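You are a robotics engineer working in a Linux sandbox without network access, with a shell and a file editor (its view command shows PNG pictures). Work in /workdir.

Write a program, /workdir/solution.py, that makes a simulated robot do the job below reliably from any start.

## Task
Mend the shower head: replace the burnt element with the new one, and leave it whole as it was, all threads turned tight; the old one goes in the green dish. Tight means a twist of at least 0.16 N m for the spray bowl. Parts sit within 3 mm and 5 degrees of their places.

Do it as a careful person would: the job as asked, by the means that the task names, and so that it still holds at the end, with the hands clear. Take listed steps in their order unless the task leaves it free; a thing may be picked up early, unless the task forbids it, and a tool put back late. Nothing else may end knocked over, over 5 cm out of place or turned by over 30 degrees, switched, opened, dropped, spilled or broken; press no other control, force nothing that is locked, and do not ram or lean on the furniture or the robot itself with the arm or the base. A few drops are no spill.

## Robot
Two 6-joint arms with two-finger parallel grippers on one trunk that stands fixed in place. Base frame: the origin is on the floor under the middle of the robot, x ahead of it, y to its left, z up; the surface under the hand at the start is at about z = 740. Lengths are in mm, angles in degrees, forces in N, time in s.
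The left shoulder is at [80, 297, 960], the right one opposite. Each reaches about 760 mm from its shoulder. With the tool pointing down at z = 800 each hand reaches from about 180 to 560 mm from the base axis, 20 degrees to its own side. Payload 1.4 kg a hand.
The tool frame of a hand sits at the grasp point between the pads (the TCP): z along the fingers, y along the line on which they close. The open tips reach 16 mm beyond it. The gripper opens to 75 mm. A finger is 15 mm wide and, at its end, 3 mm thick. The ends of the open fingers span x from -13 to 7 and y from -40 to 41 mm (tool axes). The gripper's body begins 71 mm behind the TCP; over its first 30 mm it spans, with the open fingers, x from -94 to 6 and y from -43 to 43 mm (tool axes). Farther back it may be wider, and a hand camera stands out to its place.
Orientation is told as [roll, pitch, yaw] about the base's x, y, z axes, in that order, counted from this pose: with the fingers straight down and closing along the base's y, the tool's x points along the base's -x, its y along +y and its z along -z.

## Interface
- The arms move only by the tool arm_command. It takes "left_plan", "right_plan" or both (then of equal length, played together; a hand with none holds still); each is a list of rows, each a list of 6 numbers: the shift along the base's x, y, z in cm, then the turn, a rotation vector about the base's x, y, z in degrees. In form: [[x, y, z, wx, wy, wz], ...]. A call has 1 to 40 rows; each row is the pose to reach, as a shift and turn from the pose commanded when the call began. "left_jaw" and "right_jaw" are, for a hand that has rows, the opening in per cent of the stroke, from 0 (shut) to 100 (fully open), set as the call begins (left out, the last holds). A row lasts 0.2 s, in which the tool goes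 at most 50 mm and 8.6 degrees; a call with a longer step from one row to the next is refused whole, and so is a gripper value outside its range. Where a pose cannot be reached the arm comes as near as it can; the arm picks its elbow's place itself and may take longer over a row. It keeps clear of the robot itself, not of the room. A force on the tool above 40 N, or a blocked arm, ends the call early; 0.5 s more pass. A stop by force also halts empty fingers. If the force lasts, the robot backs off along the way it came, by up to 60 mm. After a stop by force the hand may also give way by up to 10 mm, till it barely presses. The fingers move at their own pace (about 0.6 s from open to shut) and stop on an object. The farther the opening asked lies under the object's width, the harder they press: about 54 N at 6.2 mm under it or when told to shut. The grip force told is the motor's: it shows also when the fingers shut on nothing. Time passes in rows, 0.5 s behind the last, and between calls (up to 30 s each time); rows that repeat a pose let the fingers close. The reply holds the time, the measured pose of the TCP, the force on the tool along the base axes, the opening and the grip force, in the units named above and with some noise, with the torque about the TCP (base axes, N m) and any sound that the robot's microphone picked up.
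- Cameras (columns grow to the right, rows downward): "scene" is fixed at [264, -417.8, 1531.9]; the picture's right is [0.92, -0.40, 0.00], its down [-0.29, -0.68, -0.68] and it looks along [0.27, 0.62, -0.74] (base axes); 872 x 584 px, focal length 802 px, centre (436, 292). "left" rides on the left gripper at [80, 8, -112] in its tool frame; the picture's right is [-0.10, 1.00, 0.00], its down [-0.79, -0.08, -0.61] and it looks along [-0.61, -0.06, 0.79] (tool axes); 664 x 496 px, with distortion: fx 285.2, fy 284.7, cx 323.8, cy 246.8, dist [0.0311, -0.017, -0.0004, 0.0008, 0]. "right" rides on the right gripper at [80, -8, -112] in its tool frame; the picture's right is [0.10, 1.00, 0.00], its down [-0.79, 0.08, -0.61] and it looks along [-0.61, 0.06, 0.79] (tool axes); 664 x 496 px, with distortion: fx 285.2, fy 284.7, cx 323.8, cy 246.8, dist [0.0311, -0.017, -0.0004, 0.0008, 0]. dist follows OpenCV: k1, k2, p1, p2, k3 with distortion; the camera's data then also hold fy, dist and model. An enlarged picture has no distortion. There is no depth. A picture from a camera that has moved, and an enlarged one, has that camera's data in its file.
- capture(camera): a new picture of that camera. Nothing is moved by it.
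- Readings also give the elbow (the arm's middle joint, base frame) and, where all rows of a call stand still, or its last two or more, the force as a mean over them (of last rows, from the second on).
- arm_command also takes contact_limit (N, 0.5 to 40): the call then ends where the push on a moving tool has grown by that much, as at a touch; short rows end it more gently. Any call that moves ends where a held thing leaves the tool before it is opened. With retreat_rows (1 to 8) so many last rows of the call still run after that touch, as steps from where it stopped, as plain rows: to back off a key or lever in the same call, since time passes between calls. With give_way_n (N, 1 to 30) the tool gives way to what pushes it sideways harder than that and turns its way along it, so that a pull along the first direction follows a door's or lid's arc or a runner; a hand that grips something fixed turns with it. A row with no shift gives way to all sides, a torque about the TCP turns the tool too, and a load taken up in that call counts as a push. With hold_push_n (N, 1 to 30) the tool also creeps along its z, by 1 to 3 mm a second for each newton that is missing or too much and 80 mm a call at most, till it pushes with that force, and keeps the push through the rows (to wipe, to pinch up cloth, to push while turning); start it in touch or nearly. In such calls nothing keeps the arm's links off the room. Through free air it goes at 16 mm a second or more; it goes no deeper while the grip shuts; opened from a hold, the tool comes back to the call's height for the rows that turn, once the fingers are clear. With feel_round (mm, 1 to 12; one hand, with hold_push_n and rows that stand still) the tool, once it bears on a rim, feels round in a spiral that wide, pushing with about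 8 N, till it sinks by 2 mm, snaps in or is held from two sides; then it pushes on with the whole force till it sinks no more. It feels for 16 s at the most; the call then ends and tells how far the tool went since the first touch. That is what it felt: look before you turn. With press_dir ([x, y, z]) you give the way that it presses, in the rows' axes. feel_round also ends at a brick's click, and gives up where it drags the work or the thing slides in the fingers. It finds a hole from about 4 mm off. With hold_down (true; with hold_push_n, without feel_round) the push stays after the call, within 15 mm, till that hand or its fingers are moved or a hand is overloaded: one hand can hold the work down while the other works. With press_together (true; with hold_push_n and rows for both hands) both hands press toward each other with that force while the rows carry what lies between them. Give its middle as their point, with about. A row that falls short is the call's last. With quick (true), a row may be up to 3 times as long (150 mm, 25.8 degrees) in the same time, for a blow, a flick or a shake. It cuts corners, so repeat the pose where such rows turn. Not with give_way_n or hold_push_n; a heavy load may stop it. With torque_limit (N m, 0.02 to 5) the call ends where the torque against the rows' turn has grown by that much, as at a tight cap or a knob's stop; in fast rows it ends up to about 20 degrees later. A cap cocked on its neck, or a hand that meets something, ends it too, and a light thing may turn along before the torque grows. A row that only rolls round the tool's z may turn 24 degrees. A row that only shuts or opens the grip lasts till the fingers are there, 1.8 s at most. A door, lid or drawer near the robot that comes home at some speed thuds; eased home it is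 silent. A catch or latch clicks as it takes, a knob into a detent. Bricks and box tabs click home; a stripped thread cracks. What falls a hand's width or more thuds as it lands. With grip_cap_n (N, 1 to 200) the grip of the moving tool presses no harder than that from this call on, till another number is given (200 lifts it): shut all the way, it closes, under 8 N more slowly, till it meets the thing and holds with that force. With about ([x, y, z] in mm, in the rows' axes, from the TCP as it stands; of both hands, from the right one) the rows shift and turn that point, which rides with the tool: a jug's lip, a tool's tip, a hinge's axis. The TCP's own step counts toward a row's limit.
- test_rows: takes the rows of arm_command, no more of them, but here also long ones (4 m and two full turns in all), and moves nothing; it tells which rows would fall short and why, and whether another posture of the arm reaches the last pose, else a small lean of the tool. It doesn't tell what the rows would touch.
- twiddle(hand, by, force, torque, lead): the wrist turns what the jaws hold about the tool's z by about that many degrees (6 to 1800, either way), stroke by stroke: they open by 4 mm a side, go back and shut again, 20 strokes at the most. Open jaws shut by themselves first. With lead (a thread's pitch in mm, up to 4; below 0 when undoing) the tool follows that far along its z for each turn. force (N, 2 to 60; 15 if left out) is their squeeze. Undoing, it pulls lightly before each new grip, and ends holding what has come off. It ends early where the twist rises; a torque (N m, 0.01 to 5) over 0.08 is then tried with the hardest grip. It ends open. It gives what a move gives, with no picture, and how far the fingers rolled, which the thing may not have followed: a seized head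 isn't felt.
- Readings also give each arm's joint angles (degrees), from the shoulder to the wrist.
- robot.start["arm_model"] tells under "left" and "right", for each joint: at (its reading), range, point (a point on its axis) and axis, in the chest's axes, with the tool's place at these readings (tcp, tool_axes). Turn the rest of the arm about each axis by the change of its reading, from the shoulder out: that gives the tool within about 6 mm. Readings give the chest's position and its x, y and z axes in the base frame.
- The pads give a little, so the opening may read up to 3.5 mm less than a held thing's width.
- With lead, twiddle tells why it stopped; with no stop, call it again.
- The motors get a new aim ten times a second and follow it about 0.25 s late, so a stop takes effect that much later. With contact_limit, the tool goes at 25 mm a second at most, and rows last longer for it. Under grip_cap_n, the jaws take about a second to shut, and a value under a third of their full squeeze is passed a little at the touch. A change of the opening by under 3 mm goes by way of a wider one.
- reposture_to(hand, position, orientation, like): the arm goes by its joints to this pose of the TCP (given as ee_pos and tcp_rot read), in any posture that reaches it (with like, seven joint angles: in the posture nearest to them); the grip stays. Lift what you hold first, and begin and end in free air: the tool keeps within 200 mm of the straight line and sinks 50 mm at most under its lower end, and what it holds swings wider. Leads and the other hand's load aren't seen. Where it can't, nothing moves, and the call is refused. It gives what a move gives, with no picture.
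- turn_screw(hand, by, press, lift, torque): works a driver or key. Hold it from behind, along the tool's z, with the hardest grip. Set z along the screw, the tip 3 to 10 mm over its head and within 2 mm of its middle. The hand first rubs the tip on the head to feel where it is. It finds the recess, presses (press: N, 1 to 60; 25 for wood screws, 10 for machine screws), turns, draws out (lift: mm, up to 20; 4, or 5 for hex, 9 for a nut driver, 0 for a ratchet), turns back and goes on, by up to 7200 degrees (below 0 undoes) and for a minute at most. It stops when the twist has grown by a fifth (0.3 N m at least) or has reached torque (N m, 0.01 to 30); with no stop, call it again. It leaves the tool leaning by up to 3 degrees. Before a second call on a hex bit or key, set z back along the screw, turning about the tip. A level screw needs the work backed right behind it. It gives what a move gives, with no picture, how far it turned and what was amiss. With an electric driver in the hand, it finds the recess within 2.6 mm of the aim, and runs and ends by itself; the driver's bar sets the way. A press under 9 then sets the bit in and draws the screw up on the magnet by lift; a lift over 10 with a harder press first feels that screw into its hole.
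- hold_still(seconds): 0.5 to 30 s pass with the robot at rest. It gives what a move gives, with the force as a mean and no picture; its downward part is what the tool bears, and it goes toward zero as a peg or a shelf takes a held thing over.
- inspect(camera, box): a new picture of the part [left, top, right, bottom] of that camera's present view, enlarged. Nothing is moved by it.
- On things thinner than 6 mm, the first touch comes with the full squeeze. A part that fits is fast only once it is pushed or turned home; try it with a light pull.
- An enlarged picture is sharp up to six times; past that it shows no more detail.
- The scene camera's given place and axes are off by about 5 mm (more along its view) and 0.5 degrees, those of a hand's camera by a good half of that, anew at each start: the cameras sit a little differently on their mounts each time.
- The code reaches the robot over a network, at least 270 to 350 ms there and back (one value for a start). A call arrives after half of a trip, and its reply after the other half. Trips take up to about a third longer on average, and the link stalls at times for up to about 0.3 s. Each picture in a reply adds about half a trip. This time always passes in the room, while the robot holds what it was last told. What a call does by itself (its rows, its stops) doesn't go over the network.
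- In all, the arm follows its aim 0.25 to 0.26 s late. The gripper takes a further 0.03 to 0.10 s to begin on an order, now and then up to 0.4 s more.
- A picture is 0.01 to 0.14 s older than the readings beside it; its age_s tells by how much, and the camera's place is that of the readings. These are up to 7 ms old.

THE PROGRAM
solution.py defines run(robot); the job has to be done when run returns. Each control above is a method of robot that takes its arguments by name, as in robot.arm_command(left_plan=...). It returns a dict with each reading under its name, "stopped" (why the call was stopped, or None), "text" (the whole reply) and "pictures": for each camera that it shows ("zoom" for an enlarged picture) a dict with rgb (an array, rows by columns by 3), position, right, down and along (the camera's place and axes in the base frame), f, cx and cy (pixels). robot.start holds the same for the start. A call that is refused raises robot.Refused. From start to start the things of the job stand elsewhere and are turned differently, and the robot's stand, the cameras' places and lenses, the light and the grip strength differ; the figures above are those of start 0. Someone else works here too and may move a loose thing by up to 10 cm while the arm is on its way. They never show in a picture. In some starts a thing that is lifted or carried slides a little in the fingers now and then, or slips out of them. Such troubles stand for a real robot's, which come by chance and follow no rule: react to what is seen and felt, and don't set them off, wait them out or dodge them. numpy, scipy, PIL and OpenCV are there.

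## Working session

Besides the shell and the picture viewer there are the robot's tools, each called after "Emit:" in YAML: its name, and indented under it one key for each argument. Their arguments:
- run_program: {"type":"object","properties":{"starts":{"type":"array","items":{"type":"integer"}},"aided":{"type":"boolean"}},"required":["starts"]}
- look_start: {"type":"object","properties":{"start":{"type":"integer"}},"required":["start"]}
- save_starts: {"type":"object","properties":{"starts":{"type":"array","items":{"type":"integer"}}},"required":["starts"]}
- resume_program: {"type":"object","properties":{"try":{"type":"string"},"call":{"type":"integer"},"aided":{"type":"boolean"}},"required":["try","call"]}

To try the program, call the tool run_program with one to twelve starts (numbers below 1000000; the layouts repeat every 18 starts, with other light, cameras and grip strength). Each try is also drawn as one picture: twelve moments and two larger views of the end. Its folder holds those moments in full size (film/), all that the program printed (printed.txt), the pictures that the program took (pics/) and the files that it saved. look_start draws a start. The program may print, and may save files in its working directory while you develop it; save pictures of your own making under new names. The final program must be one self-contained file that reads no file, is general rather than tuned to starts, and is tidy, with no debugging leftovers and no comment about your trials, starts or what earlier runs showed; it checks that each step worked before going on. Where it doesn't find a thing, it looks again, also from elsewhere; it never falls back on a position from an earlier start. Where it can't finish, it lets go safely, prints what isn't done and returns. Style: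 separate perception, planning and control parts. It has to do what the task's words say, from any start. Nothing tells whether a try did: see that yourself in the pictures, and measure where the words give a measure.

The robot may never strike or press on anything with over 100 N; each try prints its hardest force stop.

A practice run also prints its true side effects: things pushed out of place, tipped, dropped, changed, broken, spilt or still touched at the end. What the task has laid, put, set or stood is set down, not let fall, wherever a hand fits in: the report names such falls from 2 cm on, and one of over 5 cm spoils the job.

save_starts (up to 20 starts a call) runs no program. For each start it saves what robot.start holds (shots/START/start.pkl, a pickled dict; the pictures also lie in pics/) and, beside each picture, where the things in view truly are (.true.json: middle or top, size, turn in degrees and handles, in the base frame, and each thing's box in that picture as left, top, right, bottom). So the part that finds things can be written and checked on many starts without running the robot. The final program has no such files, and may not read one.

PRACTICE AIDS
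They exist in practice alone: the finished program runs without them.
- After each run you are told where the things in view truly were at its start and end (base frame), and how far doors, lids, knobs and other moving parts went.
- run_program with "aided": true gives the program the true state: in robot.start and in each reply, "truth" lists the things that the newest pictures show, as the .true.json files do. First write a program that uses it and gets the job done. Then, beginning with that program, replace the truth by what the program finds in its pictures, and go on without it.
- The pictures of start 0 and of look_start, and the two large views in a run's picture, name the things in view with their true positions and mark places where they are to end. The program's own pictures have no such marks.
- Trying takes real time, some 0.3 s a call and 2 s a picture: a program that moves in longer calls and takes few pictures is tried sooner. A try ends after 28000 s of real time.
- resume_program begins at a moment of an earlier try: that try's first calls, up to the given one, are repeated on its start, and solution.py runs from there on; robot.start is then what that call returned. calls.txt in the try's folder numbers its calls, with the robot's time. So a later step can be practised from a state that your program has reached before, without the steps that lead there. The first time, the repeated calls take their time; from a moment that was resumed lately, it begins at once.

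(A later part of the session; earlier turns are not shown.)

```bash
cd /workdir && cat src/a_geometry.py src/b_models.py src/b_parts.py src/d_find.py
```

```text
"""Mends the shower head: opens it, swaps the burnt element for the new one and closes it again.

The left hand does the work, guided by its own camera, while the right camera watches the thread.
For pulling the burnt element, one hand holds the housing down.
Parts: geometry, models, perception, planning, control, the job. Units are mm, degrees and N.
"""
import copy
import itertools
import re
from collections import namedtuple

import cv2
import numpy as np
from scipy.spatial import cKDTree
from scipy.spatial.transform import Rotation

# ======================================================================================
# Geometry
# ======================================================================================

X, Y, Z = np.eye(3)
FINGERS_DOWN = np.diag([-1.0, 1.0, -1.0])


def unit(v):
    v = np.asarray(v, float)
    return v / np.maximum(np.linalg.norm(v, axis=-1, keepdims=True), 1e-12)


def turn(vector):
    """Rotation matrix of a rotation vector given in degrees."""
    return Rotation.from_rotvec(np.radians(vector)).as_matrix()


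def turn_vector(matrix):
    return np.degrees(Rotation.from_matrix(matrix).as_rotvec())


def swing(a, b):
    """The smallest rotation that takes direction a to direction b."""
    return Rotation.align_vectors([unit(b)], [unit(a)])[0].as_matrix()


def angle_between(a, b):
    return float(np.degrees(np.arccos(np.clip(unit(a) @ unit(b), -1, 1))))


def heading(v):
    return float(np.degrees(np.arctan2(v[1], v[0])))


def wrap(angle, period=360.0):
    return (angle + period / 2) % period - period / 2


def flat(v):
    return np.asarray(v, float) * [1, 1, 0]


def attitude(yaw, lean=0.0, roll=0.0):
    """Tool axes: fingers lean from straight down towards the heading `yaw`, then roll."""
    return turn(Z * yaw) @ turn(-Y * lean) @ FINGERS_DOWN @ turn(Z * roll)


class Pose:
    """A rigid placement: axes R (columns) and origin p."""

    def __init__(self, p=(0, 0, 0), R=None):
        self.p = np.array(p, float)
        self.R = np.eye(3) if R is None else np.array(R, float)

    def __matmul__(self, other):
        return Pose(self.at(other.p), self.R @ other.R)

    def inverse(self):
        return Pose(-self.p @ self.R, self.R.T)

    def at(self, points):
        return np.asarray(points, float) @ self.R.T + self.p

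    def local(self, points):
        return (np.asarray(points, float) - self.p) @ self.R

    def shifted(self, d):
        return Pose(self.p + d, self.R)

    def turned(self, rotation, about=None):
        about = self.p if about is None else np.asarray(about, float)
        return Pose(about + rotation @ (self.p - about), rotation @ self.R)

    @property
    def axis(self):
        return self.R[:, 2]

    @property
    def yaw(self):
        return heading(self.R[:, 0])

    @property
    def tilt(self):
        return angle_between(self.axis, Z)

    @property
    def lying(self):
        return self.tilt > 50


# ======================================================================================
# Models: the shapes of the parts and of the hand
# ======================================================================================

ANY, INWARD, OUTWARD, ABOVE, BELOW = (0, 0), (-1, 0), (1, 0), (0, 1), (0, -1)


def ring(r, h, lighter=ANY):
    """A circular edge; `lighter` is the side on which it looks lighter."""
    return r, h, lighter


def wall(r0, h0, r1, h1, lighter=ANY):
    """A round wall, of which the two sides of the outline show."""
    return r0, h0, r1, h1, lighter


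class Shape:
    """A round part, in its own frame: origin at the middle of its foot, z along its axis.

    profile: its cut as (radius, height) corners, which hides what lies behind it.
    lines: straight edges, as (one end, other end, direction of the lighter side).
    """

    def __init__(self, profile=(), rings=(), walls=(), lines=()):
        self.profile = np.array(profile, float).reshape(-1, 2)
        self.rings, self.walls = list(rings), list(walls)
        self.lines = np.array(lines, float).reshape(-1, 3, 3)
        self.radius, self.height = self.profile.max(0) if len(self.profile) else (0.0, 0.0)

    def topped(self, other, height):
        """This part with another one on it."""
        return Shape([*self.profile, *(other.profile + [0, height])],
                     self.rings + [ring(r, h + height, lighter) for r, h, lighter in other.rings],
                     self.walls + [wall(r0, h0 + height, r1, h1 + height, lighter)
                                   for r0, h0, r1, h1, lighter in other.walls])

    def edges(self, eye, step):
        """Point, tangent and lighter side along all edges, as seen from `eye` (part's frame)."""
        found = []
        for r, h, (out, up) in self.rings:
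            a = np.linspace(0, 2 * np.pi, max(20, int(2 * np.pi * r / step)), endpoint=False)
            radial = np.stack([np.cos(a), np.sin(a), 0 * a], 1)
            found.append((r * radial + h * Z, np.cross(Z, radial), out * radial + up * Z))
        lines = list(self.lines)
        for r0, h0, r1, h1, (out, _) in self.walls:
            cosine = (r0 + (r1 - r0) * (eye[2] - h0) / (h1 - h0)) / max(np.hypot(*eye[:2]), 1e-6)
            if abs(cosine) < 0.98:
                for side in (-1, 1):
                    a = np.arctan2(eye[1], eye[0]) + side * np.arccos(cosine)
                    radial = np.array([np.cos(a), np.sin(a), 0])
                    lines.append((r0 * radial + h0 * Z, r1 * radial + h1 * Z, out * radial))
        for a, b, lighter in lines:
            n = max(3, int(np.linalg.norm(b - a) / step))
            points = a + np.outer((np.arange(n) + 0.5) / n, b - a)
            found.append((points, np.tile(unit(b - a), (n, 1)), np.tile(lighter, (n, 1))))
        return [np.concatenate(column) for column in zip(*found)]

    def hides(self, eye, points, grow=0.0):
        """Which points this part hides from `eye` (both in the part's frame)."""
        ray = points - eye
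        end = 1 - 2.0 / np.linalg.norm(ray, axis=1)
        hidden = np.zeros(len(points), bool)
        profile = self.profile + [grow - 0.15, 0]
        with np.errstate(divide="ignore", invalid="ignore"):
            for (r0, h0), (r1, h1) in zip(profile[:-1], profile[1:]):
                if h0 == h1:
                    t = (h0 - eye[2]) / ray[:, 2]
                    r = np.linalg.norm(eye[:2] + t[:, None] * ray[:, :2], axis=1)
                    hidden |= (t > 0) & (t < end) & (r >= min(r0, r1) - grow) & (r <= max(r0, r1))
                    continue
                slope = (r1 - r0) / (h1 - h0)
                r_eye, r_ray = r0 + slope * (eye[2] - h0), slope * ray[:, 2]
                a = ray[:, 0] ** 2 + ray[:, 1] ** 2 - r_ray ** 2
                b = ray[:, :2] @ eye[:2] - r_eye * r_ray
                root = np.sqrt(b * b - a * (eye[:2] @ eye[:2] - r_eye ** 2))
                for t in ((-b - root) / a, (-b + root) / a):
                    h = eye[2] + t * ray[:, 2]
                    hidden |= (t > 0) & (t < end) & (h >= min(h0, h1) - grow) & (h <= max(h0, h1) + grow)
        return hidden


BOARD_TOP = 752.0
WORK_AREA = np.array([[230.0, -480.0], [730.0, 680.0]])
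BOARD_SPAN = np.array([[-110.0, -360.0], [230.0, 360.0]])   # from the housing; x along its handle

CRADLE = [(30, 51, 14), (30, -51, 14), (-59, 0, 14), (92, 0, 32)]   # its blocks: x, y and radius

RIM, FLOOR, SOCKET_TOP = 45.0, 30.0, 39.0                   # heights in the housing
PIN_OFFSET, PIN_LENGTH, HOLE_RADIUS = 9.0, 8.0, 2.9
ELEMENT_SEAT = SOCKET_TOP - PIN_LENGTH
THREAD_PITCH, THREAD_LENGTH = 3.0, 7.5
FINGERTIP = 16.0                                            # beyond the tool's origin
FACE, BOWL_SEAT = 55.2, 36.0                                # the bowl's face; its foot when tight

HOUSING = Shape(
    [(0, 0), (52, 0), (52, RIM), (46.8, RIM), (46.8, FLOOR), (23.4, FLOOR), (23.4, SOCKET_TOP), (0, SOCKET_TOP)],
    rings=[ring(52, RIM, INWARD), ring(46.8, RIM, OUTWARD), ring(52, 30.2, ABOVE), ring(53.1, 26.8, (1, -1)),
           ring(23.4, SOCKET_TOP), ring(23.4, FLOOR, OUTWARD)],
    walls=[wall(52, 30.2, 52, RIM, INWARD), wall(23.4, FLOOR, 23.4, SOCKET_TOP, OUTWARD)])
HOUSING_SIDE = Shape(HOUSING.profile, HOUSING.rings + [ring(52, 0, ABOVE)],
                     HOUSING.walls + [wall(52, 2, 52, 26, INWARD)])

CHAMBER = Shape([(0, 0), (27, 0), (27, 56), (0, 56)],
                rings=[ring(27, 0), ring(24.5, 0, OUTWARD), ring(27, 56), ring(7, 56, OUTWARD)],
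                walls=[wall(27, 0, 27, 56)])

ELEMENT = Shape([(0, 8), (16, 8), (16, 13), (14, 13), (14, 38), (16, 38), (16, 49), (0, 49)],
                rings=[ring(16, 8), ring(16, 13), ring(16, 38), ring(15.9, 49)],
                walls=[wall(16, 8, 16, 13), wall(14, 15, 14, 37), wall(16, 38, 16, 48.5)])

BOWL = Shape([(0, 0), (56, 0), (56, 13), (47.2, 51), (47.2, FACE), (16.2, FACE), (16.2, 72), (0, 72)],
             rings=[ring(56, 0), ring(47.2, FACE), ring(44, FACE, OUTWARD), ring(16.2, FACE, OUTWARD),
                    ring(16.3, 72)],
             walls=[wall(56, 0, 56, 13, INWARD), wall(56, 13, 47, 51, INWARD), wall(16.4, FACE, 16.4, 72, OUTWARD)])
NOZZLES = np.array([turn(Z * 360 * k / n) @ [r, 0, FACE]
                    for r, n in ((23, 24), (29, 30), (35, 36), (40, 42)) for k in range(n)])
NOZZLE_PERIOD = 60.0


def finger_outline(width):
    """The edges of both fingers against what lies behind them, in the tool frame."""
    lines = []
    for side in (-1, 1):
        def at(x, thickness, z):
            return x, side * (width / 2 + thickness), z
        lines += [(at(6, 0.4, 14.9), at(6, 1.8, 14.9), Z),
                  (at(6, 3.4, 13), at(6, 6.8, -6), side * Y),
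                  (at(6, 8.8, -14), at(6, 18.85, -38), side * Y),
                  (at(-11.8, 0.2, 8), at(-38.3, 1.8, -22), -side * Y)]
    return Shape(lines=lines)


def hand_hulls(width):
    """Convex hulls (tool frame) of what the hand's own camera sees of the hand."""
    tip = [(7, -1, 16), (7, 3.5, 16), (-7, -1, 17), (7, 8.5, -10), (-29, -1, -10), (7, -1, -10)]
    root = [(7, 8.5, -10), (-29, -1, -10), (7, -1, -10), (7, 27, -50), (7, 27, -70), (7, -1, -70), (-80, -1, -52)]
    hulls = [(np.array(part) + [0, width / 2, 0]) * [1, side, 1] for part in (tip, root) for side in (-1, 1)]
    return hulls + [np.array(list(itertools.product((-94, 7), (-60, 60), (-60, -100))), float)]


def dark_spots(view, size):
    """Pixel centres of small dark spots, about `size` pixels across."""
    grey = cv2.GaussianBlur(view.rgb.astype(np.float32).mean(2), (0, 0), 0.6)
    kernel = cv2.getStructuringElement(cv2.MORPH_ELLIPSE, (int(size * 1.2) * 2 + 3,) * 2)
    ground = cv2.morphologyEx(grey, cv2.MORPH_CLOSE, kernel)
    depth = (ground - grey) / (ground + 10)
    count, labels, stats, _ = cv2.connectedComponentsWithStats((depth > 0.18).astype(np.uint8))
    rows, columns = np.indices(grey.shape)
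    mass, x, y = (np.bincount(labels.ravel(), (depth * term).ravel(), count) for term in (1, columns, rows))
    fits = (stats[:, 4] > 0.12 * size ** 2) & (stats[:, 2:4].max(1) < 2.2 * size + 2)
    spots = np.column_stack([x, y])[fits] / mass[fits, None]
    return spots[view.shows(spots)]


def fit_nozzles(view, pose):
    """Sharpens a bowl's pose, its spin included (up to the pattern's period), on its nozzles."""
    scale = view.scale(pose.at(Z * FACE))
    spots = dark_spots(view, 2.2 * scale)
    if len(spots) < 25:
        return Fit(pose)
    tree = cKDTree(spots)
    on_face = pose.local(view.on_plane(spots, pose.at(Z * FACE), pose.axis))
    on_face = on_face[np.abs(np.hypot(on_face[:, 0], on_face[:, 1]) - 32) < 14, :2]
    pattern = cKDTree(NOZZLES[:, :2])
    shifts = np.array(list(itertools.product(np.linspace(-2.4, 2.4, 7), repeat=2)))
    trials = []
    for spin in np.arange(-0.5, 0.5, 1 / 40) * NOZZLE_PERIOD:
        gaps = pattern.query((on_face - shifts[:, None]) @ turn(Z * spin)[:2, :2])[0]
        score = np.exp(-gaps ** 2 / 1.5).sum(1)
        trials.append((score.max(), spin, shifts[score.argmax()]))
    best = Fit(pose)
    for _, spin, shift in sorted(trials, key=lambda trial: -trial[0])[:4]:
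        trial = pose @ Pose([*shift, 0], turn(Z * spin))
        open_ = view.shows(view.project(trial.at(NOZZLES))) & ~BOWL.hides(trial.local(view.camera.p), NOZZLES, 0.5)
        points = NOZZLES[open_]
        if len(points) < 25:
            continue
        for spread in (1.0, 0.7, 0.4, 0.25):
            nearest = spots[tree.query(view.project(trial.at(points)))[1]]
            trial, miss = solve_pose(view, trial, np.repeat(points, 2, 0), np.repeat(nearest, 2, 0),
                                     np.tile(np.eye(2), (len(points), 1)), 1.0, spread * scale, trial, (20, 10, 10))
        met = np.linalg.norm(miss.reshape(-1, 2), axis=1) < max(0.25 * scale, 0.6)
        if met.sum() > best.count:
            best = Fit(trial, float(met.mean()), float(met.sum()))
    return best


def fit_pins(view, pose):
    """Gives an element's pose the spin (up to half a turn) at which its brass pins show."""
    rgb = cv2.GaussianBlur(view.rgb.astype(np.float32), (0, 0), 0.9)
    brass = np.clip(((rgb[..., 1] - rgb[..., 2]) / (rgb[..., 1] + 8) - 0.5) / 0.12, -1, 1)
    eye = pose.local(view.camera.p)
    across = unit(np.cross(Z, eye))
    pin = np.array([across * x + Z * h for h in np.arange(-0.1, PIN_LENGTH, 0.2) for x in np.arange(-1.9, 2, 0.2)
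                    if abs(x) < 1.2 + 0.4 * h])
    best = Fit(pose)
    for spin in np.arange(-90, 90, 1.0):
        points = np.concatenate([pin + turn(Z * spin) @ Y * y for y in (-PIN_OFFSET, PIN_OFFSET)])
        pixels = view.project(pose.at(points))
        votes = view.sample(brass, pixels) * (view.shows(pixels) & ~ELEMENT.hides(eye, points))
        if votes.sum() > max(best.count, 25):
            best = Fit(pose @ Pose(R=turn(Z * spin)), votes.sum() / np.abs(votes).sum(), votes.sum())
    return best


def right_way_round(view, shape, fit):
    """The fit of a lying part, turned end for end if that suits the picture clearly better."""
    if not fit.pose.lying:
        return fit
    turned = refine(view, shape, fit.pose @ Pose(Z * (shape.profile[0, 1] + shape.height), turn(X * 180)))
    return turned if turned.share > fit.share + 0.08 else fit


def fit_holes(view, pose):
    """Gives the housing's pose the spin, within 14 degrees, at which the socket's two holes show."""
    span = np.arange(-4.6, 4.7, 0.1)
    patch = np.array([[x, y, SOCKET_TOP] for x in span for y in span if np.hypot(x, y) < 4.6])
    inside = np.hypot(patch[:, 0], patch[:, 1]) < HOLE_RADIUS

    def contrast(spin, y):
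        tone = view.sample(view.tone, view.project(pose.at(patch + turn(Z * spin) @ Y * y)))
        unlike = np.minimum(np.linalg.norm(tone - np.median(tone[~inside], 0), axis=1), 0.3)
        return unlike[inside].mean() - unlike[~inside].mean()
    spin = max(np.arange(-14, 14.1, 0.5), key=lambda spin: contrast(spin, PIN_OFFSET) + contrast(spin, -PIN_OFFSET))
    return pose @ Pose(R=turn(Z * spin))


def is_blue(tone):
    return (tone[..., 2] - tone[..., 0] > 0.38) & (tone[..., 2] - tone[..., 1] > 0.12)


def is_red(tone):
    warm, yellow = tone[..., 0] - tone[..., 1], tone[..., 1] - tone[..., 2]
    return (warm > 0.42) & (warm - yellow > 0.32)


def is_dull(tone):
    return np.ptp(tone, axis=-1) < 0.5


def is_green(tone):
    return (tone[..., 1] - tone[..., 0] > 0.08) & (2 * tone[..., 1] - tone[..., 0] - tone[..., 2] > 0.33)


def is_wood(tone):
    return (tone[..., 0] - tone[..., 2] > 0.45) & (tone[..., 1] - tone[..., 2] > 0.25) & (tone[..., 0] > 4.7)


def patches(view, colour, height, least):
    """Middles of the patches of a colour (over `least` mm square), laid at a height; largest first."""
    mask = (colour(view.tone) & (view.blocked == 0)).astype(np.uint8)
    _, _, stats, middles = cv2.connectedComponentsWithStats(cv2.morphologyEx(mask, cv2.MORPH_OPEN, np.ones((2, 2))))
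    found = []
    for pixels, middle in zip(stats[1:, 4], middles[1:]):
        if view.rays(middle)[2] < -0.05:
            point = view.on_plane(middle, Z * height)
            area = pixels / view.scale(point) ** 2
            if area > least and np.all((point[:2] > WORK_AREA[0]) & (point[:2] < WORK_AREA[1])):
                found.append((area, point))
    return [point for _, point in sorted(found, key=lambda item: -item[0])]


def at_height(view, pose, shape, height):
    """Slides a pose along the line of sight till its middle lies at a height."""
    middle = pose.at(Z * shape.height / 2)
    return pose.shifted(view.on_plane(view.project(middle), Z * height) - middle)


def find_handle(view, bowl):
    """The heading of the white handle under the screwed-on bowl, or None."""
    headings = np.arange(0, 360, 2.0)
    plumb = Pose(bowl.p, swing(Z, bowl.axis))
    white = np.median(view.sample(view.tone, view.project(plumb.at(0.95 * NOZZLES + Z * 2.8))), 0)

    def whiteness(across):
        strip = np.array([[r, y, 22 - BOWL_SEAT] for r in np.arange(66, 110, 4) for y in across], float)
        points = np.concatenate([strip @ turn(Z * a).T for a in headings])
        pixels, eye = view.project(plumb.at(points)), plumb.local(view.camera.p)
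        seen = view.shows(pixels) & ~BOWL.hides(eye, points, 4)
        seen &= ~HOUSING.hides(eye + Z * BOWL_SEAT, points + Z * BOWL_SEAT, 4)
        tone = view.sample(view.tone, pixels) - white
        return (seen & (tone.min(1) > -0.4) & (np.ptp(tone, axis=1) < 0.25)).reshape(len(headings), -1).mean(1)

    score = whiteness((-5, 0, 5)) - whiteness((-32, 32))
    if score.max() < 0.35:
        return None
    offsets = wrap(headings - headings[score.argmax()])
    near = (np.abs(offsets) < 16) & (score > 0)
    return headings[score.argmax()] + np.average(offsets[near], weights=score[near])


def find_dish(view, near, reach):
    """Fits the dish (origin on its floor) within `reach` of a point, by its rim: its floor may gleam."""
    cell, border = 2.0, 44
    span = np.arange(-reach - border * cell, reach + border * cell + 1, cell)
    square = np.stack(np.meshgrid(*[np.arange(-border, border + 1) * cell] * 2), -1)
    patterns = {}
    for yaw in np.arange(0, 90, 5.0):
        beyond = np.linalg.norm(np.maximum(np.abs(square @ turn(Z * yaw)[:2, :2]) - 40, 0), axis=-1) - 13
        rim, around = np.abs(beyond) < 2.5, np.abs(beyond - 9) < 5
        patterns[yaw] = (rim / rim.sum() - 0.5 * around / around.sum()).astype(np.float32)
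    best = Fit(None)
    for rise in np.arange(-36, 37, 4.0) if np.linalg.norm(near - view.camera.p) < 500 else [0.0]:
        plane = np.stack(np.broadcast_arrays(near[0] + span, near[1] + span[:, None], BOARD_TOP + 20 + rise), -1)
        pixels = view.project(plane)
        green = view.shows(pixels) & (view.camera.local(plane)[..., 2] > 20) & is_green(view.sample(view.tone, pixels))
        for yaw, pattern in patterns.items():
            score = cv2.matchTemplate(green.astype(np.float32), pattern, cv2.TM_CCORR)
            row, column = np.unravel_index(score.argmax(), score.shape)
            if score.max() > best.share:
                best = Fit(Pose([*plane[row + border, column + border, :2], BOARD_TOP + 4], turn(Z * yaw)), score.max())
    return best


def dish_filled(view, dish):
    """Whether something dark that isn't green lies in the dish."""
    span = np.arange(-46, 47, 2.0)
    tone = view.sample(view.tone, view.project(dish.at([[x, y, 16] for x in span for y in span])))
    return np.mean((tone[:, 0] > tone[:, 1] - 0.03) & (tone[:, 1] < 4.9)) > 0.06


def resting_poses(shape, spot, step):
    """The ways in which a part can stand or lie on a spot."""
    lying = [turn(Z * angle) @ turn(Y * 90) for angle in np.arange(0, 360, step)]
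    return [Pose(spot)] + [Pose(spot + Z * shape.radius - R @ Z * shape.height / 2, R) for R in lying]


def top_colour(view, shape, pose):
    """The colour of a part's top end, from its face and, as that may gleam, from its near side."""
    radius, height = shape.profile[-2]
    near = unit(flat(pose.local(view.camera.p)))
    points = [turn(Z * angle) @ near * r + Z * h
              for angle in (-40, 0, 40) for r, h in ((radius, height - 6), (radius / 3, height))]
    tone = view.sample(view.tone, view.project(pose.at(points)))
    return next((colour for colour, least in ((is_red, 0.3), (is_blue, 0.3), (is_dull, 0.6))
                 if colour(tone).mean() > least), None)


def likely_spots(view, shape, colour, spots):
    """Where on the board a part seems to stand or lie in a wide picture, likeliest first."""
    found = []
    for spot in spots:
        if view.camera.local(spot)[2] > 100 and view.shows(view.project(spot)):
            for score, pose in search(view, shape, resting_poses(shape, spot, 20), 45, keep=3, detail=20):
                middle = at_height(view, pose, shape, spot[2] + shape.height / 2).at(Z * shape.height / 2)
                if top_colour(view, shape, pose) is colour:
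                    found.append((score, middle - Z * shape.height / 2))
    found.sort(key=lambda item: -item[0])
    return [spot for k, (_, spot) in enumerate(found)
            if all(np.linalg.norm(spot - better) > shape.radius for _, better in found[:k])]


def fit_resting(view, shape, colour, spot):
    """Fits a part that stands or lies about a spot, in an enlarged picture."""
    fits = [Fit(Pose(spot))]
    for _, start in search(view, shape, resting_poses(shape, spot, 12), 30, keep=8, detail=25):
        fit = refine(view, shape, start, reach=4.0, sway=(20.0, 15.0, 0.01))
        if top_colour(view, shape, fit.pose) is colour:
            fits.append(fit)
    return right_way_round(view, shape, max(fits, key=lambda fit: fit.share * fit.count))
```

```bash
cd /workdir && cat src/c_view.py src/e_plan.py; cat dev/full.py; cat dev/insdata.py | head -60; cat dev/seg.sh
```

```text
# ======================================================================================
# Perception
# ======================================================================================

MAP_BORDER = 300


def camera_of(picture):
    u, _, vt = np.linalg.svd(np.stack([picture["right"], picture["down"], picture["along"]], 1))
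    return Pose(picture["position"], u @ vt)


class View:
    """One picture without distortion, with its camera. `hulls` are bodies that block the sight."""

    def __init__(self, picture, hulls=(), camera=None):
        rgb = np.ascontiguousarray(picture["rgb"])
        self.f = float(picture["f"])
        self.centre = np.array([picture["cx"], picture["cy"]], float) - 0.5
        if picture.get("dist") is not None:
            lens = np.array([[self.f, 0, self.centre[0]], [0, picture["fy"], self.centre[1]], [0, 0, 1]])
            plain = lens.copy()
            plain[1, 1] = self.f
            rgb = cv2.undistort(rgb, lens, np.asarray(picture["dist"], float), None, plain)
        self.camera = camera or camera_of(picture)
        self.rgb = rgb
        self.size = np.array(rgb.shape[1::-1])
        self.tone = np.log(cv2.GaussianBlur(rgb.astype(np.float32), (0, 0), 0.9) + 25)
        self.maps = {}
        self.blocked = np.zeros(rgb.shape[:2], np.uint8)
        for hull in hulls:
            outline = cv2.convexHull(np.clip(self.project(hull), -2e4, 2e4).astype(np.int32))
            cv2.fillConvexPoly(self.blocked, outline, 1)

    def project(self, points):
        q = self.camera.local(points)
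        return self.centre + self.f * q[..., :2] / np.maximum(q[..., 2:], 1.0)

    def rays(self, pixels):
        q = (np.asarray(pixels, float) - self.centre) / self.f
        return unit(np.concatenate([q, np.ones_like(q[..., :1])], -1) @ self.camera.R.T)

    def on_plane(self, pixels, point, normal=Z):
        """Where the rays of these pixels meet a plane."""
        rays = self.rays(pixels)
        return self.camera.p + rays * (((point - self.camera.p) @ normal) / (rays @ normal))[..., None]

    def scale(self, point):
        """Pixels per mm at a point."""
        return self.f / max(self.camera.local(point)[2], 1.0)

    def shows(self, pixels, border=2):
        inside = np.all((pixels >= border) & (pixels < self.size - 1 - border), axis=-1)
        at = np.clip(np.round(pixels), 0, self.size - 1).astype(int)
        return inside & (self.blocked[at[..., 1], at[..., 0]] == 0)

    @staticmethod
    def sample(image, pixels):
        grid = np.asarray(pixels, np.float32).reshape(len(pixels), -1, 2)
        values = cv2.remap(image, grid, None, cv2.INTER_LINEAR, borderMode=cv2.BORDER_REPLICATE)
        return values.reshape(np.shape(pixels)[:-1] + image.shape[2:])


class Fit:
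    """A pose found in a picture, and the share of the model's edges that were met there."""

    def __init__(self, pose, share=0.0, count=0):
        self.pose, self.share, self.count = pose, share, count


def visible_edges(view, shape, pose, others=(), clip=True):
    """The part's edge points that should show (in its frame) with their pixels and normals.

    Where the lighter side is known (`signed`), the normal points to it.
    """
    eye = pose.local(view.camera.p)
    points, tangents, lighter = shape.edges(eye, max(6.0 / view.scale(pose.p), 0.5))
    world = pose.at(points)
    keep = ~shape.hides(eye, points)
    for other, place in others:
        keep &= ~other.hides(place.local(view.camera.p), place.local(world), grow=1.0)
    pixels = view.project(world)
    normals = unit(view.project(pose.at(points + 0.1 * tangents)) - pixels)[:, ::-1] * [1, -1]
    side = np.sum((view.project(pose.at(points + 0.1 * lighter)) - pixels) * normals, 1)
    normals[side < 0] *= -1
    if clip:
        keep &= view.shows(pixels)
    return points[keep], pixels[keep], normals[keep], np.any(lighter != 0, 1)[keep]


def nearest_edges(view, pixels, normals, signed, reach):
    """For each point: the offset (px) along its normal to the likeliest edge, and its contrast."""
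    steps = np.arange(-int(reach) - 3, int(reach) + 4)
    across = normals[:, ::-1] * [1, -1]
    grid = (pixels[:, None, None] + steps[None, :, None, None] * normals[:, None, None]
            + np.array([-2, 0, 2])[None, None, :, None] * across[:, None, None])
    line = view.sample(view.tone, grid).mean(2)
    change = line[:, 2:] - line[:, :-2]
    rise = np.linalg.norm(change, axis=2)
    before, here, after = rise[:, :-2], rise[:, 1:-1], rise[:, 2:]
    offsets = steps[2:-2]
    merit = np.sqrt(np.minimum(here, 0.5)) * np.exp(-(offsets / (reach + 1.0)) ** 2)
    merit *= (here >= before) & (here > after) & (~signed[:, None] | (change[:, 1:-1].sum(2) > 0))
    rows, best = np.arange(len(pixels)), merit.argmax(1)
    a, b, c = before[rows, best], here[rows, best], after[rows, best]
    between = np.clip(0.5 * (a - c) / np.minimum(a - 2 * b + c, -1e-6), -0.5, 0.5)
    return offsets[best] + between, b * (merit[rows, best] > 0)


def solve_pose(view, pose, points, targets, normals, trust, spread, prior, sway):
    """Moves the pose so that its points meet their target pixels, along the given normals.

    sway: how far the position (mm), the tilt and the spin (degrees) may lie from `prior`.
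    Returns the pose and what each point misses by (px).
    """
    stiffness = 1.0 / np.array([sway[0]] * 3 + [sway[1], sway[1], sway[2]]) ** 2
    middle = Z * points[:, 2].mean()
    for _ in range(3):
        world = pose.at(points)
        miss = np.sum((targets - view.project(world)) * normals, 1)
        q = view.camera.local(world)
        pull = np.column_stack([normals, -np.sum(normals * q[:, :2], 1) / q[:, 2]]) * (view.f / q[:, 2:])
        pull = pull @ view.camera.R.T @ pose.R
        slope = np.hstack([pull, np.radians(np.cross(points - middle, pull))])
        weight = trust / (1 + (miss / spread) ** 2) ** 2 / 4.0
        drift = np.r_[pose.local(prior.at(middle)) - middle, turn_vector(pose.R.T @ prior.R)]
        step = np.linalg.solve(slope.T @ (slope * weight[:, None]) + np.diag(stiffness),
                               slope.T @ (weight * miss) + stiffness * drift)
        pose = pose.turned(turn(pose.R @ step[3:]), pose.at(middle)).shifted(pose.R @ step[:3])
    return pose, np.sum((targets - view.project(pose.at(points))) * normals, 1)


def refine(view, shape, pose, others=(), reach=3.0, prior=None, sway=(20.0, 5.0, 0.01)):
    """Moves the pose, which may be `reach` mm off, till the model's edges lie on the picture's."""
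    prior = prior or pose
    scale = view.scale(pose.at(Z * shape.height / 2))
    fit = Fit(pose)
    for span in np.geomspace(max(reach * scale, 3.0), 2.5, 6):
        points, pixels, normals, signed = visible_edges(view, shape, pose, others)
        if len(points) < 12:
            return Fit(pose)
        offsets, contrast = nearest_edges(view, pixels, normals, signed, span)
        trust = np.clip((contrast - 0.025) / 0.1, 0, 1)
        pose, miss = solve_pose(view, pose, points, pixels + offsets[:, None] * normals, normals,
                                trust, 0.3 * span, prior, sway)
        met = trust * (np.abs(miss) < max(1.0, 0.3 * scale))
        fit = Fit(pose, float(met.mean()), float(met.sum()))
    return fit


def edge_maps(view, shrink):
    """How strongly an edge shows at or next to each pixel, for 16 directions of its lighter side."""
    tone = cv2.resize(view.tone, None, fx=1 / shrink, fy=1 / shrink, interpolation=cv2.INTER_AREA)
    gx, gy = (cv2.Sobel(tone, cv2.CV_32F, *order) / 4 for order in ((1, 0), (0, 1)))
    xx, xy, yy = (gx * gx).sum(2), (gx * gy).sum(2), (gy * gy).sum(2)
    strength = np.clip((np.sqrt(xx + yy) - 0.03) / 0.2, 0, 1)
    strength *= 1 - cv2.resize(view.blocked, tone.shape[1::-1], interpolation=cv2.INTER_NEAREST)
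    direction = 0.5 * np.arctan2(2 * xy, xx - yy)
    gx, gy = gx.sum(2), gy.sum(2)
    maps = []
    for a in np.arange(16) * np.pi / 8:
        match = strength * np.cos(direction - a) ** 8 * (gx * np.cos(a) + gy * np.sin(a) > 0)
        match = cv2.GaussianBlur(cv2.dilate(match.astype(np.float32), np.ones((3, 3))), (0, 0), 0.8)
        maps.append(match - 0.5 * cv2.blur(match, (15, 15)))
    return maps + [np.maximum(maps[k], maps[k - 8]) for k in range(16)]


def search(view, shape, guesses, reach, others=(), keep=4, detail=45):
    """Slides the outline of each guessed pose over the picture; returns the best scores and poses.

    detail: the part's radius in pixels, at most, when the picture is shrunk for this.
    """
    centre = guesses[0].at(Z * shape.height / 2)
    shrink = max(1.0, round(2 * view.scale(centre) * max(shape.radius, 20) / detail) / 2)
    n = int(np.clip(reach * view.scale(centre) / shrink, 2, MAP_BORDER / 2))
    if shrink not in view.maps:
        view.maps[shrink] = [np.pad(m, MAP_BORDER) for m in edge_maps(view, shrink)]
    found = []
    for guess in guesses:
        _, pixels, normals, signed = visible_edges(view, shape, guess, others, clip=False)
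        cells = np.round((pixels + 0.5) / shrink - 0.5).astype(int) + MAP_BORDER - n
        bins = np.round(np.arctan2(normals[:, 1], normals[:, 0]) * 8 / np.pi).astype(int) % 16 + 16 * ~signed
        score = np.zeros((2 * n + 1, 2 * n + 1), np.float32)
        for (x, y), k in zip(cells, bins):
            window = view.maps[shrink][k][max(y, 0):y + 2 * n + 1, max(x, 0):x + 2 * n + 1]
            if min(x, y) >= 0 and window.shape == score.shape:
                score += window
        score /= max(len(cells), 20)
        middle = guess.at(Z * shape.height / 2)
        for _ in range(2):
            y, x = np.unravel_index(score.argmax(), score.shape)
            ray = view.rays(view.project(middle) + shrink * np.array([x - n, y - n]))
            found.append((float(score[y, x]), guess.turned(swing(middle - view.camera.p, ray), view.camera.p)))
            score[max(y - 4, 0):y + 5, max(x - 4, 0):x + 5] = -1
    return sorted(found, key=lambda item: -item[0])[:keep]


def locate(view, shape, guess, reach, others=(), sway=(20.0, 5.0, 0.01)):
    """Finds a part that lies within `reach` mm of the guess."""
    sight = unit(guess.at(Z * shape.height / 2) - view.camera.p)
    depths = np.linspace(-1, 1, 5) * min(reach, 15.0)
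    starts = search(view, shape, [guess.shifted(sight * d) for d in depths], reach, others)
    fits = [refine(view, shape, start, others, 3.0, guess, sway) for _, start in starts]
    best = max(fits, key=lambda fit: fit.count)
    return refine(view, shape, best.pose, others, 1.5, guess, sway)


# ======================================================================================
# Planning
# ======================================================================================

ARM_BASES = {"left": np.array([60.0, 300.0, 960.0]), "right": np.array([60.0, -300.0, 960.0])}
UPPER_ARM, FOREARM = 264.0, 252.2
PAD = np.array([0.0, 0.0, 8.0])        # the point of the tool frame that goes onto a part's axis
CAMERA = np.array([87.0, 0.0, -121.0])


def bearing(side, point):
    return heading(np.asarray(point) - ARM_BASES[side])


def tool_yaw(side, tool):
    """The heading of a tool pose, within half a turn of the arm's own."""
    return bearing(side, tool.p) + wrap(heading(tool.R[:, 1]) - 90 - bearing(side, tool.p))


def joint_margin(side, tool):
    """How far the arm stays from its nearest limit (mm of reach or degrees of a wrist joint)."""
    wrist = tool.at([-43.9, 0, -166.3])
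    out = unit(flat(wrist - ARM_BASES[side]))
    across = np.cross(Z, out)
    pointing = unit(tool.axis - (tool.axis @ across) * across)
    span = wrist - 73.7 * pointing - ARM_BASES[side] - 20 * out
    length = min(np.linalg.norm(span), UPPER_ARM + FOREARM - 0.01)
    bend = np.arccos(np.clip((FOREARM ** 2 + length ** 2 - UPPER_ARM ** 2) / (2 * FOREARM * length), -1, 1))
    pitch = np.degrees(np.arctan2(span[2], span @ out) - bend - np.arctan2(pointing[2], pointing @ out)) - 14.15
    sideways = np.degrees(np.arcsin(tool.axis @ across))
    roll = angle_between(across - (across @ tool.axis) * tool.axis, tool.R[:, 1])
    return min(UPPER_ARM + FOREARM - np.linalg.norm(span), span @ out - 90,
               84 - abs(wrap(pitch)), 88 - abs(sideways), 118 - roll)


def grasp_pose(point, yaw, lean, roll=0.0):
    """The tool pose that has the pads at a point."""
    axes = attitude(yaw, lean, roll)
    return Pose(point - axes @ PAD, axes)


class Body:
    """The hand and its load as upright pegs: a point of the tool frame, a radius and a depth."""

    def __init__(self, width, load=None, grip=None):
        finger = [(0, 2, 11, 7), (-10, 4, -10, 16), (-5, 13, -50, 15), (-45, 13, -50, 18), (-78, 10, -60, 16)]
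        balls = [(x, side * (width / 2 + y), z, r) for x, y, z, r in finger for side in (-1, 1)]
        balls += [(*CAMERA, 24), (40, 0, -121, 12), (-20, 0, -100, 36), (-65, 0, -100, 36), (-44, 0, -166, 45)]
        self.balls = np.array(balls, float)
        self.load, self.grip = load, grip

    def pegs(self, tool):
        """Rows of x, y, lowest z and radius."""
        radii = self.balls[:, 3]
        pegs = np.column_stack([tool.at(self.balls[:, :3]) - np.outer(radii, Z), radii])
        if self.load:
            pegs = np.vstack([pegs, load_pegs(self.load, tool @ self.grip)])
        return pegs


def load_pegs(shape, pose):
    droop = shape.radius * np.hypot(*pose.axis[:2])
    return np.array([[*(pose.at(Z * h) - Z * droop), shape.radius] for h in (0, shape.height)])


class Obstacles:
    """What stands on the board, as upright posts (x, y, top, radius), and the card behind it."""

    def __init__(self, posts=(), board=None):
        self.posts = np.array(posts, float).reshape(-1, 4)
        self.board = board

    def gaps(self, pegs):
        """Sideways and upward gaps between each peg and each post."""
        apart = np.linalg.norm(pegs[:, None, :2] - self.posts[:, :2], axis=2)
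        return apart - pegs[:, None, 3] - self.posts[:, 3], pegs[:, None, 2] - self.posts[:, 2]

    def clearance(self, pegs):
        room = np.maximum(*self.gaps(pegs)).min(initial=100.0)
        if self.board:
            room = min(room, (BOARD_SPAN[1, 0] + 15 - self.board.local(pegs[:, :3])[:, 0] - pegs[:, 3]).min())
        return room

    def lift(self, pegs, margin):
        """How far the pegs must rise to keep the margin from the board and from all posts."""
        sideways, upward = self.gaps(pegs)
        return margin - min(upward[sideways < margin + 10].min(initial=1e3), pegs[:, 2].min() - BOARD_TOP)


def between(side, start, goal, fractions):
    """Poses on the way from start to goal, swinging round the arm's base."""
    base = ARM_BASES[side]
    polar = np.array([[bearing(side, pose.p), np.linalg.norm(flat(pose.p - base)), pose.p[2] - base[2],
                       tool_yaw(side, pose)] for pose in (start, goal)])
    first, last = (turn(-Z * yaw) @ pose.R for yaw, pose in zip(polar[:, 3], (start, goal)))
    rest = turn_vector(last @ first.T)
    poses = []
    for f in fractions:
        angle, radius, height, yaw = polar[0] + f * (polar[1] - polar[0])
        poses.append(Pose(base + turn(Z * angle) @ [radius, 0, height], turn(Z * yaw) @ turn(f * rest) @ first))
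    return poses


def relieved(side, tool):
    """The tool pose, leaning outward as far as the arm needs it."""
    if joint_margin(side, tool) > 10:
        return tool
    across = np.cross(unit(flat(tool.p - ARM_BASES[side])), Z)
    lean = max(range(0, 41, 4), key=lambda a: min(joint_margin(side, tool.turned(turn(across * a))), 10) - a / 8)
    return tool.turned(turn(across * lean))


def raised(poses, body, obstacles, margin):
    """Poses of a way, lifted into one hump over the obstacles."""
    needed = np.array([pose.p[2] + max(obstacles.lift(body.pegs(pose), margin), 0) for pose in poses])
    steps = np.arange(len(poses))
    sloped = (needed - 14.0 * np.maximum(np.abs(steps[:, None] - steps) - 1, 0)).max(1)
    heights = np.maximum(sloped, np.minimum(np.maximum.accumulate(needed), np.maximum.accumulate(needed[::-1])[::-1]))
    return [pose.shifted(Z * (z - pose.p[2])) for pose, z in zip(poses, heights)]


def route(side, start, goal, body, obstacles, margin):
    """A low way over the obstacles: straight up, across and straight down, as needed."""
    sweep = np.linalg.norm(flat(goal.p - start.p)) + 2.5 * np.linalg.norm(turn_vector(goal.R @ start.R.T))
    poses = raised(between(side, start, goal, np.linspace(0, 1, int(sweep / 12) + 2)), body, obstacles, margin)
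    return raised([relieved(side, pose) for pose in poses], body, obstacles, margin) + [goal]


def paced(start, poses, step, angle):
    """Poses along a way at an even pace: at most `step` mm and `angle` degrees apart."""
    way = [start] + list(poses)
    turns = [turn_vector(b.R @ a.R.T) for a, b in zip(way, way[1:])]
    costs = [max(np.linalg.norm(b.p - a.p) / step, np.linalg.norm(w) / angle, 1e-6)
             for a, b, w in zip(way, way[1:], turns)]
    marks = np.r_[0, np.cumsum(costs)]
    result = []
    for mark in np.linspace(0, marks[-1], int(np.ceil(marks[-1])) + 1)[1:]:
        k = min(np.searchsorted(marks, mark) - 1, len(costs) - 1)
        f = (mark - marks[k]) / costs[k]
        result.append(Pose(way[k].p + f * (way[k + 1].p - way[k].p), turn(f * turns[k]) @ way[k].R))
    return result


def ease(side, poses, body, obstacles):
    """A merit of a set of tool poses: negative if one is out of reach or touches something."""
    reach = min(joint_margin(side, pose) for pose in poses) - 6
    room = min(obstacles.clearance(body.pegs(pose)) for pose in poses) - 4
    worst = min(reach, room, min(pose.at(CAMERA)[2] for pose in poses) - BOARD_TOP - 38)
    return worst if worst < 0 else np.sqrt(min(reach, 40)) + np.sqrt(min(room, 25))


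def viewpoint(side, point, distance):
    """The tool pose from which the camera looks down on a point, past the fingers, as steeply as it can."""
    yaw, tools = bearing(side, point), []
    for lean in range(10, 51, 5):
        axes = attitude(yaw, lean)
        tools.append(Pose(point - axes @ (CAMERA + distance * turn(-Y * 12) @ Z), axes))
    return max(tools, key=lambda tool: min(joint_margin(side, tool), 15))


def yaws_around(side, point, spread=115):
    return bearing(side, point) + np.arange(-spread, spread + 1, 5.0)
_att=Job.attempt
def _attempt(self,step):
    print(f'##### {step.__name__} t={self.rig.robot.t} undone={self.undone:.0f}')
    r=_att(self,step)
    if r and step.__name__ not in('withdraw','free_hands') and CHECK: checkpoint(self,step.__name__)
    return r
Job.attempt=_attempt
def _wrap(cls,name,show=None):
    f=getattr(cls,name)
    def g(self,*a,**k):
        r=f(self,*a,**k)
        if show: print('   ',name,show(self,r,*a,**k))
        return r
    g.__name__=name; setattr(cls,name,g)
_wrap(Job,'see_in_housing',lambda s,r,h,p,*a,**k:(p.name,r.p,r.axis[:2]*57.3,round(r.yaw,1),tr(p.name,'housing')))
_wrap(Job,'bowl_height',lambda s,r,*a:(round(r,1),round(s.undone),tr('bowl','housing')))
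_wrap(Job,'best_grasp',lambda s,r,h,p,*a,**k:(h.side,p.name,r))
_wrap(Job,'hunt',lambda s,r,p:(p.name,p.middle,p.place.axis*57.3,tr(p.name)))
_wrap(Job,'see_dish',lambda s,r,c:(r,s.dish and s.dish.p,tr('green dish')))
_wrap(Job,'take',lambda s,r,h,p:(p.name,round(s.undone),tr(p.name)))
_wrap(Job,'put_down',lambda s,r,h,p:(p.p,tr('')))
_fr=fit_resting
def fit_resting(view,shape,colour,spot):
    f=_fr(view,shape,colour,spot)
    print(f"      resting {_name(shape)} at {spot} p={f.pose.p} tilt={f.pose.axis*57.3} share={f.share:.2f} n={f.count:.0f}")
    if DRAW: _draw(view,shape,f.pose,(),'resting')
    return f
_fd=find_dish
def find_dish(*a):
    f=_fd(*a); print('      dish',f.pose and f.pose.p,round(float(f.share),2)); return f
_df=dish_filled
def dish_filled(view,dish):
    span = np.arange(-46, 47, 2.0)
    tone = view.sample(view.tone, view.project(dish.at([[x, y, 16] for x in span for y in span])))
    r=_df(view,dish); print('      filled',r,round(float(np.mean((tone[:, 0] > tone[:, 1] - 0.03) & (tone[:, 1] < 4.9))),3)); tr('burnt','green'); return r
_wrap(Job,'into_dish',lambda s,r,h,g:(h.side,round(r[0],1),round((r[1]@g).tilt),(r[1]@g).p-s.dish.p))
CHECK=True
def run(robot):
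    if 'STATE' in globals():
        j=restore(robot,STATE); names=['prepare','remove_bowl','remove_chamber','discard_burnt','insert_new','refit_chamber','refit_bowl']
        for n in names[names.index(STATE['tag'])+1:]:
            if not j.attempt(getattr(j,n)): print('GAVE UP'); break
        j.attempt(j.withdraw)
    else: Job(Tracer(robot)).work()
exec(open('/workdir/dev/pv.py').read())
import re
def calls(run):
    f=f'/workdir/runs/{run}/log.txt'
    L=open(f if os.path.exists(f) else f'/workdir/runs/{run}/printed.txt').read().split('\n')
    pics=[p for p in sorted(glob.glob(f'/workdir/runs/{run}/pics/*.png'),key=lambda p:int(os.path.basename(p).split('_')[0])) if '/000_' not in p]
    ns=[int(re.match(r'\[(\d+)\]',l)[1]) for l in L if re.match(r'\[\d+\] (inspect|capture)',l)]
    assert len(ns)==len(pics),(len(ns),len(pics))
    return L,dict(zip(ns,pics))
def vec(s,key='p'): return np.array([float(x) for x in re.search(key+r'=\[([^\]]*)\]',s)[1].split()])
def cases(prefixes):
  for run in sorted(os.listdir('/workdir/runs')):
    if not run.startswith(prefixes): continue
    try: L,P=calls(run)
    except Exception as e: continue
    for i,l in enumerate(L):
        if l.strip().startswith('holes'):
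            n=int(re.match(r'\[(\d+)\]',L[i-1])[1])
            back=L[max(i-12,0):i][::-1]
            try:
                tr=[x for x in back if 'TRUE' in x][0]; h=[x for x in back if 'fit HOUSING' in x][0]; e=[x for x in back if 'fit ELEMENT' in x][0]; pl=[x for x in back if 'pins' in x][0]
            except IndexError: continue
            ty=lambda nm: float(re.search(r"'%s', \[[^\]]*\], (\S+),"%nm,tr)[1])
            yield dict(run=run,n=n,holes=P[n],pins=P[n-1],hpic=P[n-2],epic=P[n-3],hp=vec(h),ep=vec(e),y0=float(re.search(r'from (\S+)',l)[1]),yh=float(re.search(r'yaw=(\S+)',l)[1]),yp=float(re.search(r'yaw=(\S+)',pl)[1]),true=wrap(ty('new element')-ty('shower housing'),180),th=ty('shower housing')+90)
if __name__=='__main__':
    C=list(cases(('031','032','033','034')))
    for c in C: print(c['run'],c['n'],'pins',c['yp'],'holes',c['yh'],'from',c['y0'],'rel',round(wrap(c['yp']-c['yh'],180),1),'true',c['true'],'err',round(wrap(c['true']-c['yp']+c['yh'],180),1),'err0',round(wrap(c['true']-c['yp']+c['y0'],180),1),'true housing',c['th'])
    sheet([loadpic(c['holes'])['rgb'] for c in C[-12:]],cols=4,w=480)
#!/bin/bash
# seg.sh run from to [width]
awk -v a=$2 -v b=$3 '/^\[[0-9]+\]/{n=substr($1,2)+0} n>=a&&n<=b' /workdir/runs/$1/log.txt | sed "s/np.float64//g; s/'camera': //; s/'box': //; s/array//g" | grep -v "^\[[0-9]*\] inspect.*NOTHING" | cut -c1-${4:-230}
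```

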